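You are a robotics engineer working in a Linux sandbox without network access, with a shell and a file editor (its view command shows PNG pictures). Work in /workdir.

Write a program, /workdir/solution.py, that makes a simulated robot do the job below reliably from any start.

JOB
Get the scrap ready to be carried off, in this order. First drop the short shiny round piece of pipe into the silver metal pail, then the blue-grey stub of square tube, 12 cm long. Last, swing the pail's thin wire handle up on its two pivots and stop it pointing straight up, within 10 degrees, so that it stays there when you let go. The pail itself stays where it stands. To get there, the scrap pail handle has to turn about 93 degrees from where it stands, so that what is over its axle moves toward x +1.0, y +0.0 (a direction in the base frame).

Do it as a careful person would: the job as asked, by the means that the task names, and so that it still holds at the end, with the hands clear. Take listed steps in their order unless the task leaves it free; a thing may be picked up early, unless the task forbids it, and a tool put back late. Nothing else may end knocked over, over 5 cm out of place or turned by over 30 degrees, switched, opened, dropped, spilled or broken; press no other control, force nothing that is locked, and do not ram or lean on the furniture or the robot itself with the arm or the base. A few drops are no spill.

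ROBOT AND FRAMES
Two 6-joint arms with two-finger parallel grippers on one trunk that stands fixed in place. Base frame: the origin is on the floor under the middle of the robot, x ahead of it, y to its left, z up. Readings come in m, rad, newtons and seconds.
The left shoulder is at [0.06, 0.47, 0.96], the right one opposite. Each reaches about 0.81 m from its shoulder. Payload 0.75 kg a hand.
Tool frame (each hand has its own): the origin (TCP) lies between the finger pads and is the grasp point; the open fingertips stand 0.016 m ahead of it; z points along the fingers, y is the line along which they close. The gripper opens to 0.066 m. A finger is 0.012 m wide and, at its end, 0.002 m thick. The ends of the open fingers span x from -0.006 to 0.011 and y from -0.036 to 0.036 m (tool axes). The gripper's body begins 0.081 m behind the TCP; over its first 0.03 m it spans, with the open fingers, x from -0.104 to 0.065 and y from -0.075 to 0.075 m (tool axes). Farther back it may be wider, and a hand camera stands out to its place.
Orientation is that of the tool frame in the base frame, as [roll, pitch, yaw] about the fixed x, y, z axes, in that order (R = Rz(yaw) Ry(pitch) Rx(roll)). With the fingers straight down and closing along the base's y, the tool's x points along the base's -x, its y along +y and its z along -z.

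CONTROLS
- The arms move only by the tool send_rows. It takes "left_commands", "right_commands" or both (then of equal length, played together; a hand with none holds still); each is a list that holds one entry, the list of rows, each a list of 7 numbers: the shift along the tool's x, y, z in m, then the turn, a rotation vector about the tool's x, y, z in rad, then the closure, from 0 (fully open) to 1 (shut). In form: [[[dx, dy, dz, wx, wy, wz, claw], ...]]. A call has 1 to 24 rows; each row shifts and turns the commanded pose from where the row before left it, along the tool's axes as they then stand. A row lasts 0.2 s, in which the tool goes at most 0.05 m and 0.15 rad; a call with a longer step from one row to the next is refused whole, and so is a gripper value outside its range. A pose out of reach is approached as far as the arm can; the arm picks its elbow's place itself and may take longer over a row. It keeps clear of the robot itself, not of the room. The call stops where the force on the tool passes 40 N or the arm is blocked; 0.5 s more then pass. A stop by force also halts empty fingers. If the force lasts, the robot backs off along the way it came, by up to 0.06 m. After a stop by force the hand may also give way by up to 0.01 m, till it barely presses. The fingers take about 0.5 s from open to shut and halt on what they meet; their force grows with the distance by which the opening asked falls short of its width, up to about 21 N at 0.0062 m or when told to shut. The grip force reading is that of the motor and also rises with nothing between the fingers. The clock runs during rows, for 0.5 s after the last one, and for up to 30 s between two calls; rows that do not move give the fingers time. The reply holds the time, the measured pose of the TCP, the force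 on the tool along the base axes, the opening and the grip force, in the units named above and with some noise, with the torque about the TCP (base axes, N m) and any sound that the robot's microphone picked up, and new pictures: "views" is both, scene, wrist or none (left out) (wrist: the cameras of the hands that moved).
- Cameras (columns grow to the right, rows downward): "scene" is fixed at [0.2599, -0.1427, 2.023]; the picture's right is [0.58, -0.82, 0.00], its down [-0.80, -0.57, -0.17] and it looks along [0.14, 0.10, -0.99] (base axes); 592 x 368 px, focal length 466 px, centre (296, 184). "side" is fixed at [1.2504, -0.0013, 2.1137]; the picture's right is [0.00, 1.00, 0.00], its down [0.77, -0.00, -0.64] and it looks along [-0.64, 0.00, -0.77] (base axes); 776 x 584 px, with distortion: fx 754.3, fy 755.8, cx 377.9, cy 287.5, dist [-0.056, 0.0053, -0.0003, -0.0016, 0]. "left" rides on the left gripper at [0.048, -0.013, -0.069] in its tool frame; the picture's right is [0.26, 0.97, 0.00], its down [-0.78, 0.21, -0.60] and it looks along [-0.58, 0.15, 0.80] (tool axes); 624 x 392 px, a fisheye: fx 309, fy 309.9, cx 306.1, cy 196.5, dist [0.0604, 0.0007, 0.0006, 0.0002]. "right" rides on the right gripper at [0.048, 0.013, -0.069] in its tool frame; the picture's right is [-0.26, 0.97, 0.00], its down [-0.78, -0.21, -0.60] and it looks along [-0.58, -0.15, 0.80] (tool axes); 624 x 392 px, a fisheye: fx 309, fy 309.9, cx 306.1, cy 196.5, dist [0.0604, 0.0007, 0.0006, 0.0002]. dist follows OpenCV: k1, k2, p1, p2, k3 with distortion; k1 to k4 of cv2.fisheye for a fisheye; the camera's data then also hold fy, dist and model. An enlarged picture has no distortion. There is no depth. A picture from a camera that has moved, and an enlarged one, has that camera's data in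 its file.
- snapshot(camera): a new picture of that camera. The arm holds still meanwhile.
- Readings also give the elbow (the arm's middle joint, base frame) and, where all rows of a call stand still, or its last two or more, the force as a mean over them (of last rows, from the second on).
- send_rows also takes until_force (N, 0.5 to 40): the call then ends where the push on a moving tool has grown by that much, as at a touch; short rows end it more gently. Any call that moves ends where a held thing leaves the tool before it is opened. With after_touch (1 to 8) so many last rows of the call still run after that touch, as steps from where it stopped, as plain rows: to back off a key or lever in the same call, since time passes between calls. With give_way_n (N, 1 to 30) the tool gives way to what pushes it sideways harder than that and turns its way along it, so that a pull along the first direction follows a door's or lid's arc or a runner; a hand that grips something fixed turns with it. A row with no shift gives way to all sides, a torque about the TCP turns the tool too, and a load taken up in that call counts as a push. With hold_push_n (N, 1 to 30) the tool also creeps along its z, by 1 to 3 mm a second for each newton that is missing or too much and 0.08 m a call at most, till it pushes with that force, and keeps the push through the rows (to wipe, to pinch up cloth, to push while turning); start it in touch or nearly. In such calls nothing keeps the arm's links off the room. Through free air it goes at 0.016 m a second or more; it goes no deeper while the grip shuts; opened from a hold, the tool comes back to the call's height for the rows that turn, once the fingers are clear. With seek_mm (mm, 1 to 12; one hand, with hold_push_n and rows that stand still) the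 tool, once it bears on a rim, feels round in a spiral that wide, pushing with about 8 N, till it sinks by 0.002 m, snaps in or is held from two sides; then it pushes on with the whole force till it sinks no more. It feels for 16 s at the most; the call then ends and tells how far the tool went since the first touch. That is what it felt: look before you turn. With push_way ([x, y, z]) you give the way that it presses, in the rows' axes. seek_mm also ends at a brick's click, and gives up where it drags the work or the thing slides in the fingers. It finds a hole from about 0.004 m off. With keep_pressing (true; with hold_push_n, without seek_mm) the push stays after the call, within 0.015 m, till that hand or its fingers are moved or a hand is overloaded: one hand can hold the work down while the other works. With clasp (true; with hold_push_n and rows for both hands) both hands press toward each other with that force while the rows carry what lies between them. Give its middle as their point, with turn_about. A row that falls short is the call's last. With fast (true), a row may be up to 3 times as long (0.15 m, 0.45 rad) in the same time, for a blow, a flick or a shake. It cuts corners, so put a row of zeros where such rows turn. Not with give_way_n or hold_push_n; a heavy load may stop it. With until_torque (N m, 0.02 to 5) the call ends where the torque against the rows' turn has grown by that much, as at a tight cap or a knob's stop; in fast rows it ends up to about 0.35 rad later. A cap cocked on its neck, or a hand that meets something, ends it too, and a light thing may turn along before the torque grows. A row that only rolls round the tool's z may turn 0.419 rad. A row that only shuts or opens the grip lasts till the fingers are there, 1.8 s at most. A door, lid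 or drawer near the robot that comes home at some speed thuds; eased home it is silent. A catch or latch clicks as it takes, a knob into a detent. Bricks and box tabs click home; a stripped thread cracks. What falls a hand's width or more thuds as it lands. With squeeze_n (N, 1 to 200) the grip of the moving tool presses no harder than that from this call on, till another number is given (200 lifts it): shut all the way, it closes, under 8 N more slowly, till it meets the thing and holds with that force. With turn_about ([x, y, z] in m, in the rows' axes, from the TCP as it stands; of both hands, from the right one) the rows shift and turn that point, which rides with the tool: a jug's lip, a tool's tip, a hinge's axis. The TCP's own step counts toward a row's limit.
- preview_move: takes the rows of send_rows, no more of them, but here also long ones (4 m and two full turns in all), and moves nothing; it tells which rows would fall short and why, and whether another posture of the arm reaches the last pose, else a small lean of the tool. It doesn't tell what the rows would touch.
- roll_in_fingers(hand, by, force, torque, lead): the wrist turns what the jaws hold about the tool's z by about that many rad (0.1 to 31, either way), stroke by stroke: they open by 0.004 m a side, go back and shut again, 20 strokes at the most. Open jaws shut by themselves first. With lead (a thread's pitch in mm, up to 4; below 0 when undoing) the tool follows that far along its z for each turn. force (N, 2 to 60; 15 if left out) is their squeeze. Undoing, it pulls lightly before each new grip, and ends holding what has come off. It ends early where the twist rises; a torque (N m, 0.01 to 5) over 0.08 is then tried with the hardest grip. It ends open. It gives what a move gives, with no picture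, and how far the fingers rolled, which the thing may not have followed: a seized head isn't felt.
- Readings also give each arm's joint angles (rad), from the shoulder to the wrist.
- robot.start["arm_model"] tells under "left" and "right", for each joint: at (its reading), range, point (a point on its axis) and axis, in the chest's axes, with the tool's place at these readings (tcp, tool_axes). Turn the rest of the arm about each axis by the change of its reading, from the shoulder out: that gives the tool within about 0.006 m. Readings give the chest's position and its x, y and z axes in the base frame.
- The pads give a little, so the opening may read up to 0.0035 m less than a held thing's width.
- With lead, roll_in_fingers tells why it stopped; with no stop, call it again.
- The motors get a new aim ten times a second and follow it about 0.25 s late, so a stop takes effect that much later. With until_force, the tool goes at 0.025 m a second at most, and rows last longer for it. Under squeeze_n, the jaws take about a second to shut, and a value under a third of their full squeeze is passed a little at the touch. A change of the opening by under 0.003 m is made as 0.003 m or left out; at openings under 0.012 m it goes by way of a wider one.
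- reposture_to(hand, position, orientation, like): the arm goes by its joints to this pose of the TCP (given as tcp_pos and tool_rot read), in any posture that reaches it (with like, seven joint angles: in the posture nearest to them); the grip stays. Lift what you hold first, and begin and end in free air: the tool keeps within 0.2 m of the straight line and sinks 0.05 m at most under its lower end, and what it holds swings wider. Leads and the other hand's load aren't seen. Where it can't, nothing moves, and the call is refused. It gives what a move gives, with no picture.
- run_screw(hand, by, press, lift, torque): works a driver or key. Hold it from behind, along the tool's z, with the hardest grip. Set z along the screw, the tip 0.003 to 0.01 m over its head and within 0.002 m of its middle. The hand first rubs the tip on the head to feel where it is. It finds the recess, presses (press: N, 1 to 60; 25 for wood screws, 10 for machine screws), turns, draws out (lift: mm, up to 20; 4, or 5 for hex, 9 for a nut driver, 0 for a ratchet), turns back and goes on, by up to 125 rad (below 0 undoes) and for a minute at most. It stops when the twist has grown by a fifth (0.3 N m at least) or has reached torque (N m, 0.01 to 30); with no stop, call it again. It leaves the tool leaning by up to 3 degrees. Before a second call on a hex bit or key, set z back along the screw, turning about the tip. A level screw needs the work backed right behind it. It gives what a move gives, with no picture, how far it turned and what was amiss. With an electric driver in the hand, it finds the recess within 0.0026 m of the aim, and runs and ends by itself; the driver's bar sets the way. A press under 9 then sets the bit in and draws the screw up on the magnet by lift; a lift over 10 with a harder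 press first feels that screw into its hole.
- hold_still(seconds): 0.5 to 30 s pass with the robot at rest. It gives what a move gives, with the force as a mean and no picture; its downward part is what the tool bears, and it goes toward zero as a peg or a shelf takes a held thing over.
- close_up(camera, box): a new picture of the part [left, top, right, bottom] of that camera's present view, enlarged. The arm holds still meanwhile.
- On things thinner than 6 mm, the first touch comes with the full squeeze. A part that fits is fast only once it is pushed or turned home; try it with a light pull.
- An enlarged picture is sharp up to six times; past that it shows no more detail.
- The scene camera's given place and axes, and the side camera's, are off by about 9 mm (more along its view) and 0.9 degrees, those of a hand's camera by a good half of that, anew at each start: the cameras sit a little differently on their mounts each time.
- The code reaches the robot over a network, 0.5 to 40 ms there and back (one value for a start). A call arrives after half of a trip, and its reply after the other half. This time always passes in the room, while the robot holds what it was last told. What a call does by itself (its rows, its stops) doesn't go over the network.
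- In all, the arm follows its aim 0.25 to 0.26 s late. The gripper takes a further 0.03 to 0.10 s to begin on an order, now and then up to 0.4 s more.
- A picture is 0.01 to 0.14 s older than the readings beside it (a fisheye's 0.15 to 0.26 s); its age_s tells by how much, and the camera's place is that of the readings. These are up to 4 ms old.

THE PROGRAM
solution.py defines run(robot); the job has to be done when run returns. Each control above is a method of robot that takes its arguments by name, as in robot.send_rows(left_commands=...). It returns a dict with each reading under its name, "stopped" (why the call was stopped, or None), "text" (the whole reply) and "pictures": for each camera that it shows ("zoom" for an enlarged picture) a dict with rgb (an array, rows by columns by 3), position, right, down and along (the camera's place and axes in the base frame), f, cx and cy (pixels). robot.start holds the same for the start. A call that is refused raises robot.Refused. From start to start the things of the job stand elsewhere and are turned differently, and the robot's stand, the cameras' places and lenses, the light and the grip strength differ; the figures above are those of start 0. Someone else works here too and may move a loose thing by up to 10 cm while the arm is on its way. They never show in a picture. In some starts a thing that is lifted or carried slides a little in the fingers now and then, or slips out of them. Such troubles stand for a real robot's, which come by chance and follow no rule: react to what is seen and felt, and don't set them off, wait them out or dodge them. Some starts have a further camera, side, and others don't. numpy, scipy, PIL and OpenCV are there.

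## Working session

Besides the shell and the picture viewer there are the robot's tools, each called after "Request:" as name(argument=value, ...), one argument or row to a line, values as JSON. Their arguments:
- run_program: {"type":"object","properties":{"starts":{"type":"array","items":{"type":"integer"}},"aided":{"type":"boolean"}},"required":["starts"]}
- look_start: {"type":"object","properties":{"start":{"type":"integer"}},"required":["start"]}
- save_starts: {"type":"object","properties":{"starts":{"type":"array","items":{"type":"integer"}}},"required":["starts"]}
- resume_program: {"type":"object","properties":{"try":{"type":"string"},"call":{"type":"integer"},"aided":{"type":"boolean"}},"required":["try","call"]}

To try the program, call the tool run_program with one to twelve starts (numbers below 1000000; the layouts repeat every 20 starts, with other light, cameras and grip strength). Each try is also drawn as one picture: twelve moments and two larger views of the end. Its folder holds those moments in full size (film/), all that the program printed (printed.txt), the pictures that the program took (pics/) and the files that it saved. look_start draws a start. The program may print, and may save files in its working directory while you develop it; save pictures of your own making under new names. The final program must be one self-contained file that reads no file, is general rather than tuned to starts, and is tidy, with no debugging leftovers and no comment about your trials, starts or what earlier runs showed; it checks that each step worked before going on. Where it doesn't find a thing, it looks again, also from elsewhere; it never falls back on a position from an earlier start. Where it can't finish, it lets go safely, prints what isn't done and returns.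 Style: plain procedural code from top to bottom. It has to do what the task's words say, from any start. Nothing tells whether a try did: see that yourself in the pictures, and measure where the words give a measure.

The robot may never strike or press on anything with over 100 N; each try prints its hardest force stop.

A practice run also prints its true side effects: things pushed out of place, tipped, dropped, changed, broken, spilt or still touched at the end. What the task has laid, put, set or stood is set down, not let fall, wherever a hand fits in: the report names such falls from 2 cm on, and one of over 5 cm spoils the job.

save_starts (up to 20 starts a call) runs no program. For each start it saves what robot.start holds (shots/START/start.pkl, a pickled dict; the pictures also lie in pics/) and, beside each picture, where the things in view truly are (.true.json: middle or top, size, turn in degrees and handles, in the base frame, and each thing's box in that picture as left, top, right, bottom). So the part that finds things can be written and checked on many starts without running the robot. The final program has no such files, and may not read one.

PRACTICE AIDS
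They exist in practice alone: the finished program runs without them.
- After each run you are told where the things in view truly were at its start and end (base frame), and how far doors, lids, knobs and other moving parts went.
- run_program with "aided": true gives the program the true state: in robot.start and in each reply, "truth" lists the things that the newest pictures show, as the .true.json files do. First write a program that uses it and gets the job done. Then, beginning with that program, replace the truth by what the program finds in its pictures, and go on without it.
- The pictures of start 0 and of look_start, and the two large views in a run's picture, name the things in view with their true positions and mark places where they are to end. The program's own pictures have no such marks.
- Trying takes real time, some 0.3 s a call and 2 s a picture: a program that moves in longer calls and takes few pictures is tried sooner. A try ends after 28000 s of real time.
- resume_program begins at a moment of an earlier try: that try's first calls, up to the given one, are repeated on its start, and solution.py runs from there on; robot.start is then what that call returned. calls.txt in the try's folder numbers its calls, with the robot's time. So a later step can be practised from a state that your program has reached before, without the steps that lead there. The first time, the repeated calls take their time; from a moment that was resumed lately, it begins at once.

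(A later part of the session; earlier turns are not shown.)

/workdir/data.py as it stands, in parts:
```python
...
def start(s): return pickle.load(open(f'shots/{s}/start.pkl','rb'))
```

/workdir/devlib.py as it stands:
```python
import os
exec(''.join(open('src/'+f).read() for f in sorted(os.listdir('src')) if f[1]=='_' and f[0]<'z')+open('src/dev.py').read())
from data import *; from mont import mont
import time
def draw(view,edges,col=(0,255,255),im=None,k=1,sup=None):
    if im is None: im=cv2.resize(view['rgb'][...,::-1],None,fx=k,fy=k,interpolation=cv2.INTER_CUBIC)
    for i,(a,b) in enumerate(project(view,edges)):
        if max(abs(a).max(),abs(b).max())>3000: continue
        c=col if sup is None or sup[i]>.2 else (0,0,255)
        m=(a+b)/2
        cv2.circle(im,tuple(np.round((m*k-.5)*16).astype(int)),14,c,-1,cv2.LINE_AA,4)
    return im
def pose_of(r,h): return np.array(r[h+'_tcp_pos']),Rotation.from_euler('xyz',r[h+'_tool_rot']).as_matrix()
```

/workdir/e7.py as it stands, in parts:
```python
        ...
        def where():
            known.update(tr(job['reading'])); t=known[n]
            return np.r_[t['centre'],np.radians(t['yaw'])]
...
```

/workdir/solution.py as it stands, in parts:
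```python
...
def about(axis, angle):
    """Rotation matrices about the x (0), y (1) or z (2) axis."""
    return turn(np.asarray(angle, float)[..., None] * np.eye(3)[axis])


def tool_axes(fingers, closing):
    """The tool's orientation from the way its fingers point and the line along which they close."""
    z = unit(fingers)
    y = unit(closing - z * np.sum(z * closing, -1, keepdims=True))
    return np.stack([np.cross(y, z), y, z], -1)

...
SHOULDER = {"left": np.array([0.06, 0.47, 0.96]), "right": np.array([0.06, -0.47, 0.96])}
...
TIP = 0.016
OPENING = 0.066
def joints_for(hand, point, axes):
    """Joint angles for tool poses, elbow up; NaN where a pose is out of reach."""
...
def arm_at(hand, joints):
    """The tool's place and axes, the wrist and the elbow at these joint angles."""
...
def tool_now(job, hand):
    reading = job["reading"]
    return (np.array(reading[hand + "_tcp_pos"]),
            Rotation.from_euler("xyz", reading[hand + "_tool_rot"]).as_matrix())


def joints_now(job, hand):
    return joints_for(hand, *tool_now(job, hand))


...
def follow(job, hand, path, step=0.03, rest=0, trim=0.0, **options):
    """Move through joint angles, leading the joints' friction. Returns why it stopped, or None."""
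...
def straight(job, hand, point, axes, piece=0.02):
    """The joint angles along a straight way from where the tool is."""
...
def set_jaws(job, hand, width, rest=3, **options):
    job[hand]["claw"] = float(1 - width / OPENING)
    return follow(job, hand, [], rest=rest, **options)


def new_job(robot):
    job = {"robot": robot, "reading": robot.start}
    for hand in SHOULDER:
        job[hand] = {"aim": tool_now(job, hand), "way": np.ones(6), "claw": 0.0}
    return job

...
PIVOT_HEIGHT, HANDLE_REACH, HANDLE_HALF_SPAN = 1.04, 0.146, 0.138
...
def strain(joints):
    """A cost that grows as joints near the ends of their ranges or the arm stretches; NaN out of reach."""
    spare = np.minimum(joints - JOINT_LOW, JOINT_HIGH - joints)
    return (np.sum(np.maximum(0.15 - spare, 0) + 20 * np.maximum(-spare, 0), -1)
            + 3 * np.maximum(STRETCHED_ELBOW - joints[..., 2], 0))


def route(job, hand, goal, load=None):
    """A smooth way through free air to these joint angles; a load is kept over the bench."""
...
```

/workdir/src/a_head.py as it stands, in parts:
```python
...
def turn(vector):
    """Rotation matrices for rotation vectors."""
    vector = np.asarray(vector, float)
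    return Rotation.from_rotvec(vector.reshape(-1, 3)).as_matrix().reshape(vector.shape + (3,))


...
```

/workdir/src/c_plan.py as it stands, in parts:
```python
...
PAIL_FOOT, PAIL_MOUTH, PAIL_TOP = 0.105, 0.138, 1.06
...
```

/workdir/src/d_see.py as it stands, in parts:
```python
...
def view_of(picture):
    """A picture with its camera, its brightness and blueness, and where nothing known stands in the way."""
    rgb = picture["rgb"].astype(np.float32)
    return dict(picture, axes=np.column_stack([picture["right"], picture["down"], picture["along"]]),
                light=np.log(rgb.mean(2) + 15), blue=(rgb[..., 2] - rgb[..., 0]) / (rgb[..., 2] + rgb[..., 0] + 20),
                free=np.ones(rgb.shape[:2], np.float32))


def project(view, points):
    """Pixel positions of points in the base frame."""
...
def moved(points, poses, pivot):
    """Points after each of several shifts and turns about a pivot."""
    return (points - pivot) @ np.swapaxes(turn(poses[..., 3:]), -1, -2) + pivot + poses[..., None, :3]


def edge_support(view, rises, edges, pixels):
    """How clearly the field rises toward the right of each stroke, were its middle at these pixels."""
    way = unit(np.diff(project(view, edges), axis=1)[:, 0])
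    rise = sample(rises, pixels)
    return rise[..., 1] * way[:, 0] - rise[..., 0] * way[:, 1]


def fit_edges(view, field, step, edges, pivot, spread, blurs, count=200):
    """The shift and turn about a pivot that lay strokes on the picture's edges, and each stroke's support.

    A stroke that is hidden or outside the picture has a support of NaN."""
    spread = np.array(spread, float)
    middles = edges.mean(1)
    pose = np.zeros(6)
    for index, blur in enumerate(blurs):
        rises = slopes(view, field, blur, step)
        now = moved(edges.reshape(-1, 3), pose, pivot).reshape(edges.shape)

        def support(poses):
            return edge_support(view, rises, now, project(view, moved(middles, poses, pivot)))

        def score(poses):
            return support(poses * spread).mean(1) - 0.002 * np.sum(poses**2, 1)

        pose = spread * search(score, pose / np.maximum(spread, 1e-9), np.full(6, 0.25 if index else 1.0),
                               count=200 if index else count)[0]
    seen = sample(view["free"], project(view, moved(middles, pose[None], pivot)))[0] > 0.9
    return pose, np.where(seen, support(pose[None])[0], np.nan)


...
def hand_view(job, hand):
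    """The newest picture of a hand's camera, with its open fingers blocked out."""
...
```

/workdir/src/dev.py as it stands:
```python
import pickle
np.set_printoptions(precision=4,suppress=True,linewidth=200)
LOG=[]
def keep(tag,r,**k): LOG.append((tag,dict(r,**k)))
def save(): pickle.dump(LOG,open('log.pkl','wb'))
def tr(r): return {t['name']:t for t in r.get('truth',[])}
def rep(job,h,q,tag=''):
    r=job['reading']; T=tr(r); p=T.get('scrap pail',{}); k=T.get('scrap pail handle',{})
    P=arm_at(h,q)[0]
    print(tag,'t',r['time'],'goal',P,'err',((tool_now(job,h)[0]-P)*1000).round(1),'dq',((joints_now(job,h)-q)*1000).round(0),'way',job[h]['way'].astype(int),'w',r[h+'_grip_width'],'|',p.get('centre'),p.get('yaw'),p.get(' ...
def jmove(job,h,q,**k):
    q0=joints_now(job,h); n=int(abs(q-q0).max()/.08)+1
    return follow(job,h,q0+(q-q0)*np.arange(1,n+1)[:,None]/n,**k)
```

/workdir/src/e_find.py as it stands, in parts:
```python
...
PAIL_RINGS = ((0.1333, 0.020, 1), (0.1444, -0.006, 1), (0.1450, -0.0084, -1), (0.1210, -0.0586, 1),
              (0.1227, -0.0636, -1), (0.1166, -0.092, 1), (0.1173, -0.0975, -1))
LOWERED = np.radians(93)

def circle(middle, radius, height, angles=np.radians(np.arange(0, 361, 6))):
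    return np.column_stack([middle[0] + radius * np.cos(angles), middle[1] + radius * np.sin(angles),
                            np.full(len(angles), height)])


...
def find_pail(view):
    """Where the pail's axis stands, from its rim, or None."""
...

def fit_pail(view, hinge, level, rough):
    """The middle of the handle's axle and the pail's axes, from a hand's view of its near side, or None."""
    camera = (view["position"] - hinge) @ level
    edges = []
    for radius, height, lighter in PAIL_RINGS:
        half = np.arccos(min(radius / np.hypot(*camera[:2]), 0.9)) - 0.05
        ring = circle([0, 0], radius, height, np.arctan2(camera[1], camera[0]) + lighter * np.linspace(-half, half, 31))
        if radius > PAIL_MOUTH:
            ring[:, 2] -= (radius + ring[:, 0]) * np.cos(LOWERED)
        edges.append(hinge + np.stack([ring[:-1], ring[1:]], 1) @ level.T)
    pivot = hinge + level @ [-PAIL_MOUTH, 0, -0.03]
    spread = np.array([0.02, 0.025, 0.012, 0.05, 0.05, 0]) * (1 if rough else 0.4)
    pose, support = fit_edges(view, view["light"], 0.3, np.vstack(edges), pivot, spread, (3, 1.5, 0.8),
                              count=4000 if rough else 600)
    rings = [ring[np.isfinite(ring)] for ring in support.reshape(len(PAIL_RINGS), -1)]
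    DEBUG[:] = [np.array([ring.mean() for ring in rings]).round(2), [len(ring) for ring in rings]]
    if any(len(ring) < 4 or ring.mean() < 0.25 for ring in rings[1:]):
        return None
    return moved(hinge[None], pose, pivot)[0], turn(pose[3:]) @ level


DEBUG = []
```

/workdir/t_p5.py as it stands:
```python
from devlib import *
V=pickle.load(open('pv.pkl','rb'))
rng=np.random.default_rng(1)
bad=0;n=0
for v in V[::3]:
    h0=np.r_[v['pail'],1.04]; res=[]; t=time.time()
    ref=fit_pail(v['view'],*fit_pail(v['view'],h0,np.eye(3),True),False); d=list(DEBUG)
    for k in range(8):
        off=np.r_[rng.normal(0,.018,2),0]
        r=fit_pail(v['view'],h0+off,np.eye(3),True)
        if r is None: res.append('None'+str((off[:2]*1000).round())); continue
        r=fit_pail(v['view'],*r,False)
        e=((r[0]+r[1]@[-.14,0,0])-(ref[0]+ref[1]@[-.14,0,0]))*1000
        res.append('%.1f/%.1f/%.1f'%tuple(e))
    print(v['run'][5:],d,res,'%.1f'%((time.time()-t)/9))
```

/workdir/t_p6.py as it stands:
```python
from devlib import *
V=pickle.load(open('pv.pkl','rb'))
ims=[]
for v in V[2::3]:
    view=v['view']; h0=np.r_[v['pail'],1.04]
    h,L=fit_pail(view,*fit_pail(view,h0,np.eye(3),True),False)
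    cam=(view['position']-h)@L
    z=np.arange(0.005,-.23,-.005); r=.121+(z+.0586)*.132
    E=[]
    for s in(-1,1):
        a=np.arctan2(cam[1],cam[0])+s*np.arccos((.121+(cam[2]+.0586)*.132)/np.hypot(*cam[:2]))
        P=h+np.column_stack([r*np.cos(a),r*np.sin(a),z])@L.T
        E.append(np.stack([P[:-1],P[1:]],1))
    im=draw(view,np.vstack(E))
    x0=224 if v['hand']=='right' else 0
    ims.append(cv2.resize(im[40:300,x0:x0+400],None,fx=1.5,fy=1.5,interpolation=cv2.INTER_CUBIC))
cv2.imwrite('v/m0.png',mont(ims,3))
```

View /workdir/v/m0.png

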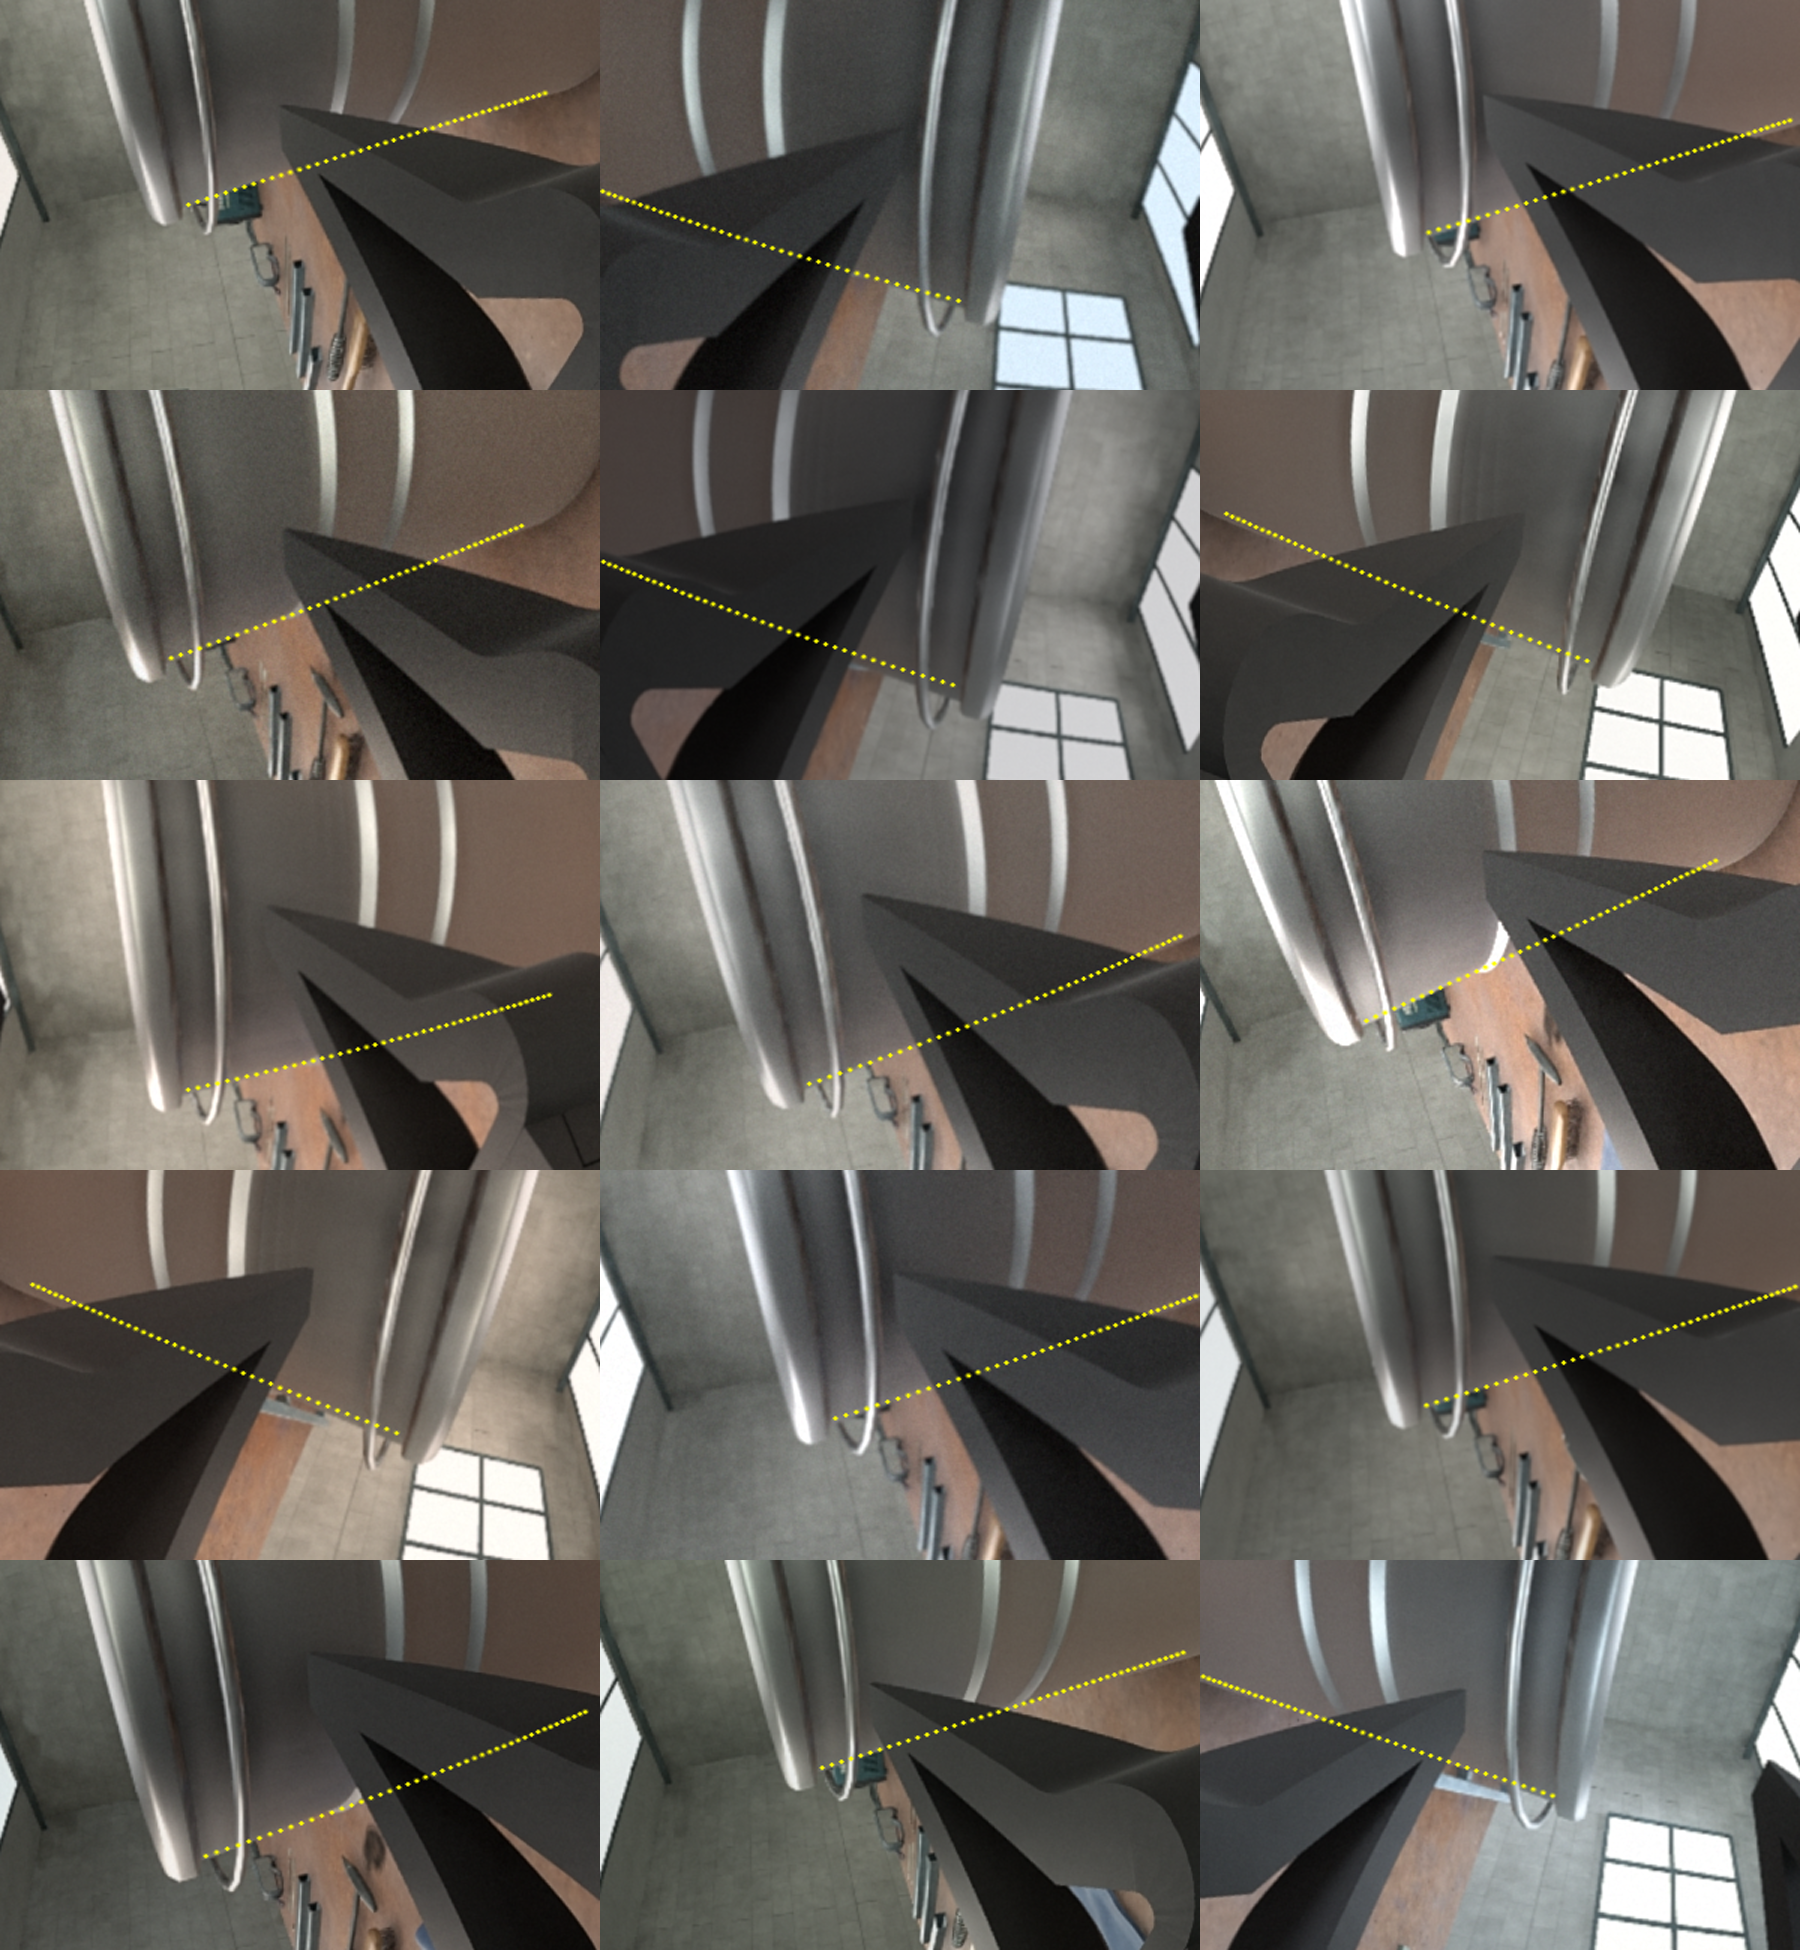

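```bash
cd /workdir && python - <<'E'
s=open('src/d_see.py').read()
s=s.replace("spread, blurs, count=200):","spread, blurs, count=200, either=False):")
s=s.replace("""    A stroke that is hidden or outside the picture has a support of NaN.\"\"\"""","""    Strokes marked in either may have the field rise to either side. A hidden stroke's support is NaN.\"\"\"""")
s=s.replace("""            return edge_support(view, rises, now, project(view, moved(middles, poses, pivot)))
""","""            rise = edge_support(view, rises, now, project(view, moved(middles, poses, pivot)))
            return np.where(either, np.abs(rise), rise)
""")
open('src/d_see.py','w').write(s)
s=open('src/e_find.py').read()
old=s[s.index('def fit_pail'):]
new='''def fit_pail(view, hinge, level, rough):
    """The middle of the handle's axle and the pail's axes, from a hand's view of its near side, or None."""
    camera = (view["position"] - hinge) @ level
    bearing, away = np.arctan2(camera[1], camera[0]), max(np.hypot(*camera[:2]), 0.17)
    heights = np.linspace(0.004, -0.2, 31)
    radii = WALL_RADIUS + WALL_SLOPE * heights
    lines = []
    for radius, height, lighter in PAIL_RINGS:
        half = np.arccos(radius / away) - 0.05
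        ring = circle([0, 0], radius, height, bearing + lighter * np.linspace(-half, half, 31))
        if radius > PAIL_MOUTH:
            ring[:, 2] -= (radius + ring[:, 0]) * np.cos(LOWERED)
        lines.append(ring)
    for side in (-1, 1):
        angle = bearing + side * np.arccos((WALL_RADIUS + WALL_SLOPE * camera[2]) / away)
        lines.append(np.column_stack([radii * np.cos(angle), radii * np.sin(angle), heights]))
    lines = hinge + np.array(lines) @ level.T
    edges = np.stack([lines[:, :-1], lines[:, 1:]], 2).reshape(-1, 2, 3)
    on_outline = np.repeat([True] + [False] * 6 + [True] * 2, 30)
    pivot = hinge + level @ [-PAIL_MOUTH, 0, -0.03]
    spread = np.array([0.02, 0.025, 0.012, 0.05, 0.05, 0]) * (1 if rough else 0.4)
    pose, support = fit_edges(view, view["light"], 0.3, edges, pivot, spread, (3, 1.5, 0.8),
                              4000 if rough else 600, on_outline)
    rings = [ring[np.isfinite(ring)] for ring in support.reshape(len(lines), -1)]
    DEBUG[:] = [np.array([ring.mean() if len(ring) else 0 for ring in rings]).round(2), [len(ring) for ring in rings]]
    if any(len(ring) < 4 or ring.mean() < 0.25 for ring in rings[1:7]):
        return None
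    return moved(hinge[None], pose, pivot)[0], turn(pose[3:]) @ level


DEBUG = []
'''
s=s.replace(old,new).replace("LOWERED = np","WALL_RADIUS, WALL_SLOPE = 0.1287, 0.132\nLOWERED = np")
open('src/e_find.py','w').write(s)
E
sed -i 's/range(8)/range(5)/' t_p5.py; (python t_p5.py > /tmp/a.txt &  python t_p6.py; wait); cat /tmp/a.txt
```

```text
010_start1 [array([0.52, 0.69, 0.68, 0.54, 0.66, 0.55, 0.63, 0.39, 0.  ]), [17, 16, 16, 13, 9, 12, 12, 22, 0]] ['0.0/0.0/-0.0', '-0.1/-0.2/-0.0', '0.0/-0.0/0.0', '0.3/0.4/0.0', '-0.1/-0.1/-0.0'] 1.3
010_start3 [array([0.37, 0.61, 0.57, 0.59, 0.64, 0.59, 0.63, 0.  , 0.33]), [20, 19, 19, 9, 9, 11, 11, 0, 7]] ['0.8/-1.5/0.0', '0.0/-0.7/0.0', '0.9/-1.5/0.0', '0.0/-0.4/-0.0', '0.1/-1.0/0.0'] 1.2
010_start4 [array([0.59, 0.67, 0.66, 0.56, 0.61, 0.47, 0.56, 0.49, 0.  ]), [17, 16, 16, 8, 8, 9, 9, 8, 0]] ['-1.2/-0.8/0.1', '-1.3/-0.8/0.1', '-1.3/-0.8/0.1', '-1.2/-0.8/0.1', '0.2/0.1/-0.0'] 1.2
011_start0 [array([0.61, 0.65, 0.67, 0.55, 0.62, 0.54, 0.57, 0.31, 0.  ]), [19, 18, 18, 18, 17, 11, 12, 22, 0]] ['-0.3/-0.2/0.0', '-0.1/-0.4/-0.0', '-0.0/-0.7/-0.0', '-0.0/-0.1/0.0', '0.2/-0.7/-0.0'] 1.1
011_start2 [array([0.27, 0.55, 0.58, 0.58, 0.65, 0.6 , 0.66, 0.  , 0.27]), [20, 19, 19, 8, 8, 9, 9, 0, 8]] ['0.3/-0.5/0.0', '0.0/-0.1/-0.0', '-0.0/-0.0/0.0', '0.2/-0.6/0.0', '0.3/-0.5/0.0'] 1.1
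011_start5 [array([0.57, 0.65, 0.67, 0.57, 0.7 , 0.64, 0.68, 0.  , 0.2 ]), [20, 18, 18, 9, 9, 10, 11, 0, 15]] ['-0.5/0.3/-0.0', '-0.1/0.0/0.0', '-0.3/0.2/-0.0', '-0.0/-0.0/0.0', '-0.4/0.1/-0.0'] 1.1
011_start6 [array([0.42, 0.67, 0.66, 0.61, 0.69, 0.62, 0.68, 0.32, 0.  ]), [21, 20, 20, 9, 9, 10, 10, 9, 0]] ['0.1/0.0/-0.0', '-0.6/-0.5/-0.0', '-0.0/-0.0/-0.0', '-0.5/-0.4/-0.0', '0.2/0.1/-0.0'] 1.1
011_start7 [array([0.45, 0.62, 0.63, 0.57, 0.66, 0.59, 0.64, 0.36, 0.  ]), [20, 19, 19, 9, 8, 9, 9, 8, 0]] ['0.0/0.0/0.0', '-0.1/-0.1/-0.0', '-0.1/-0.1/0.0', '0.1/0.0/-0.0', '-0.2/-0.2/-0.0'] 1.1
011_start8 [array([0.59, 0.63, 0.67, 0.54, 0.64, 0.59, 0.64, 0.48, 0.  ]), [18, 17, 17, 16, 16, 7, 7, 13, 0]] ['-0.0/0.0/-0.0', '-0.2/-0.5/0.0', '0.2/0.2/-0.0', '-0.3/-0.1/0.0', '-0.0/0.0/-0.0'] 1.1
011_start9 [array([0.31, 0.61, 0.63, 0.56, 0.61, 0.65, 0.7 , 0.  , 0.32]), [19, 18, 18, 11, 9, 9, 9, 0, 11]] ['0.6/-0.3/0.0', '0.5/-0.3/0.0', '0.5/-0.8/0.0', '0.0/-0.0/0.0', '0.3/-0.4/0.0'] 1.2
011_start10 [array([0.58, 0.65, 0.67, 0.57, 0.58, 0.49, 0.53, 0.36, 0.  ]), [17, 17, 16, 8, 8, 10, 10, 13, 0]] ['-0.1/-0.3/-0.0', '-0.1/-0.4/0.0', '-0.5/-0.9/0.1', '-0.5/-0.8/0.1', '0.0/-0.4/-0.0'] 1.2
011_start11 [array([0.58, 0.64, 0.65, 0.57, 0.62, 0.47, 0.54, 0.41, 0.  ]), [17, 16, 16, 7, 8, 8, 8, 9, 0]] ['-0.0/0.1/0.0', '0.6/0.4/-0.1', '0.0/0.0/0.0', '0.1/0.1/-0.0', '0.7/0.3/-0.1'] 1.2
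011_start12 [array([0.67, 0.71, 0.72, 0.65, 0.69, 0.58, 0.65, 0.37, 0.  ]), [19, 18, 18, 13, 11, 7, 8, 12, 0]] ['0.7/0.4/0.0', '1.0/0.9/0.0', '0.5/0.2/0.0', '0.4/0.3/0.0', '0.4/0.3/0.0'] 1.2
011_start13 [array([0.63, 0.67, 0.7 , 0.63, 0.68, 0.5 , 0.55, 0.34, 0.  ]), [16, 16, 16, 13, 12, 15, 14, 25, 0]] ['-0.1/-0.2/0.0', '-0.3/-0.4/0.1', '-0.1/-0.1/0.0', '-0.2/-0.2/0.0', '-0.2/-0.1/0.1'] 1.2
011_start14 [array([0.5 , 0.62, 0.6 , 0.51, 0.54, 0.49, 0.53, 0.  , 0.22]), [17, 17, 17, 16, 12, 13, 13, 0, 24]] ['0.0/-0.0/-0.0', '-0.2/0.0/0.0', '-0.1/0.1/-0.0', '-0.2/-0.0/0.0', '-0.3/-0.0/-0.0'] 1.1
```

View /workdir/v/m0.png

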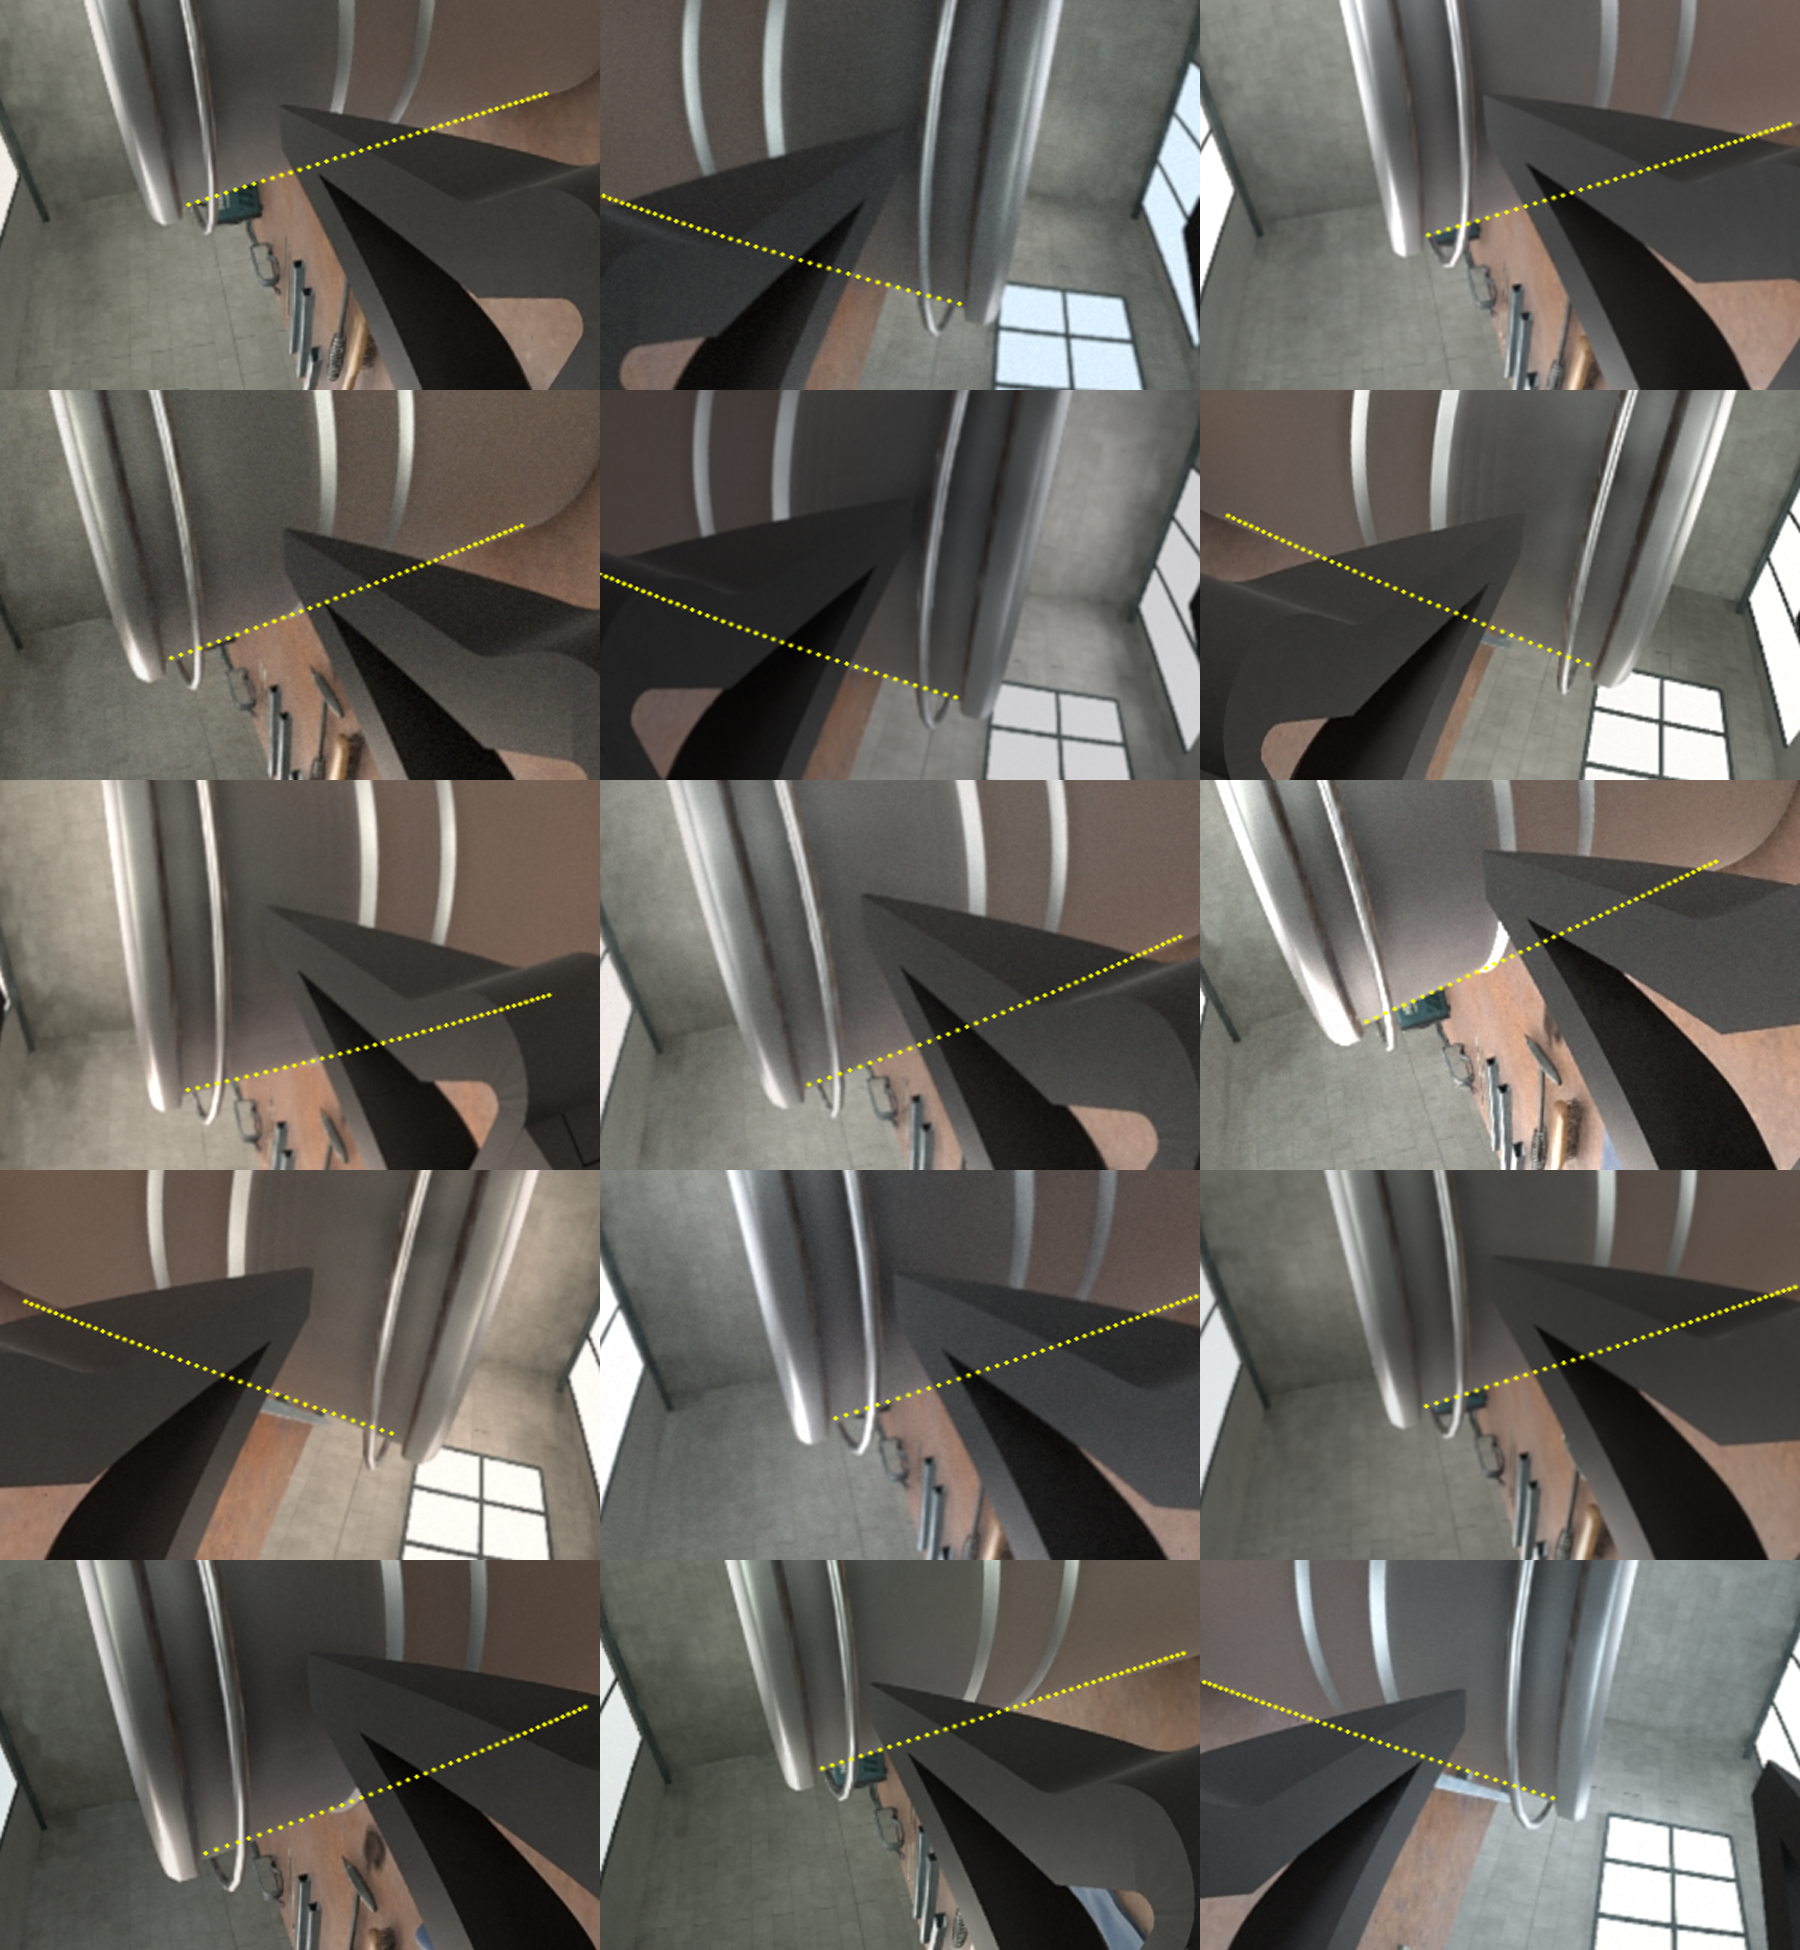

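```bash
cd /workdir && cat > e8.py <<'E'
def tip_in(job,h,hinge,level):
    p,A=tool_now(job,h); t=(p+A@[.0025,0,TIP]-hinge)@level
    return np.array([np.hypot(t[0],t[1]),t[1],t[2]])
def st(job,h,tag,extra=''):
    r=job['reading']; T=tr(r); K.update(T); p=K['scrap pail']; k=K['scrap pail handle']
    print(tag,'t',r['time'],'w',r[h+'_grip_width'],'F',r[h+'_wrist_force'],extra,'| pail',((np.array(p['centre'])-P0)*1000).round(1) if 'scrap pail' in T else '-',p.get('yaw'),p.get('tilt'),'handle',k.get('now') if 'scrap pail handle' in T else '-',r['stopped'] or '')
    keep(tag,r,hand=h)
K={};P0=None
def zoom(job,tag):
    view=view_of(job['robot'].start['pictures']['scene'])
    px=project(view,np.vstack([circle(job['pail'],.19,1.04),circle(job['pail'],.1,1.2)]))
    box=np.r_[np.maximum(px.min(0),0),np.minimum(px.max(0),view['rgb'].shape[1::-1])].astype(int).tolist()
    z=job['robot'].close_up(camera='scene',box=box); keep(tag,z,box=box,angle=K['scrap pail handle'].get('now'))
def run(robot):
    global P0
    job=new_job(robot); keep('start',robot.start); K.update(tr(robot.start)); P0=np.array(K['scrap pail']['centre'])
    for h in SHOULDER: hand_view(job,h)
    job['pail']=find_pail(view_of(robot.start['pictures']['scene']))
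    zoom(job,'zoom0')
    hinge,level=np.r_[job['pail'],PIVOT_HEIGHT],np.eye(3)
    h='right' if hinge[1]<=0 else 'left'; s=1 if h=='right' else -1
    A0=tool_axes([1,0,0],np.array([0,0,-s*1.]))
    def pose(r,z=.015): return hinge+level@([-r,0,z]-A0@[.0025,0,TIP]),level@A0
    follow(job,h,route(job,h,joints_for(h,*pose(.24))),rest=1,views='wrist')
    for i,r in enumerate((.185,.158,.1405,.1405,None)):
        got=fit_pail(hand_view(job,h),hinge,level,i==0)
        was=tip_in(job,h,hinge,level)
        if got: hinge,level=got
        st(job,h,'look%d'%i,'tip %s was %s %s %s'%((tip_in(job,h,hinge,level)*1000).round(1),(was*1000).round(1),bool(got),DEBUG[0]))
        if r is None or (i>=3 and abs(tip_in(job,h,hinge,level)[0]-r)<.0015): break
        way=straight(job,h,*pose(r),piece=.006)
        follow(job,h,way,step=.01,rest=1,views='wrist')
        if r<.15:
            print('   before settle',(tip_in(job,h,hinge,level)*1000).round(1),job[h]['way'],((joints_now(job,h)-way[-1])*1000).round(0))
    set_jaws(job,h,0,rest=8,squeeze_n=5,views='wrist'); st(job,h,'shut')
    w=job['reading'][h+'_grip_width']
    if .002<w<.008:
        p,A=tool_now(job,h)
        tip=(p+TIP*A[:,2]-hinge)@level
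        centre=p+TIP*A[:,2]-tip*[1,0,1]
        a0=np.arccos(tip[2]/HANDLE_REACH)
        def arc(a,depth,yaw):
            R=about(2,s*yaw)@A
            return joints_for(h,centre+HANDLE_REACH*np.stack([-np.sin(a),0*a,np.cos(a)],-1)+(depth-TIP)*R[...,2],R)
        d0=HANDLE_REACH*np.sin(a0)+tip[0]
        print('a0',np.degrees(a0),'d0',d0)
        a=np.linspace(a0,np.radians(70),5)[1:]
        follow(job,h,arc(a,d0,0*a),views='wrist'); st(job,h,'70')
        set_jaws(job,h,.016,rest=3,views='wrist'); st(job,h,'70 open')
        follow(job,h,arc(a[-1:],.015,0*a[-1:]),step=.005,views='wrist'); st(job,h,'70 in')
        set_jaws(job,h,0,rest=5,views='wrist'); st(job,h,'70 shut')
        yaws=np.radians(np.arange(0,36,5)); cost=np.nan_to_num(strain(arc(0*yaws-.1,.015,yaws)),nan=99)
        top=yaws[np.argmin(cost+.1*yaws)]; print('yaw',np.degrees(top),cost.round(2))
        for lo,hi in((70,50),(50,25),(25,0)):
            a=np.radians(np.linspace(lo,hi,6)[1:])
            way=arc(a,.015,top*(1-a/np.radians(70)))
            follow(job,h,way,views='wrist',rest=1); st(job,h,str(hi),'err %s'%((tool_now(job,h)[0]-arm_at(h,way[-1])[0])*1000).round(1))
            zoom(job,'zoom held %d'%hi)
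    set_jaws(job,h,OPENING,rest=4,views='wrist'); st(job,h,'open')
    p,A=tool_now(job,h)
    follow(job,h,straight(job,h,p-[.07,0,0],A),views='both',rest=1); st(job,h,'back')
    zoom(job,'zoom back')
    save()
E
cat > build.sh <<'E'
#!/bin/sh
cat src/[a-e]_*.py src/dev.py "$@" > solution.py
E
chmod +x build.sh; ./build.sh e8.py; python -c "import solution"
```

```text
(no output)
```

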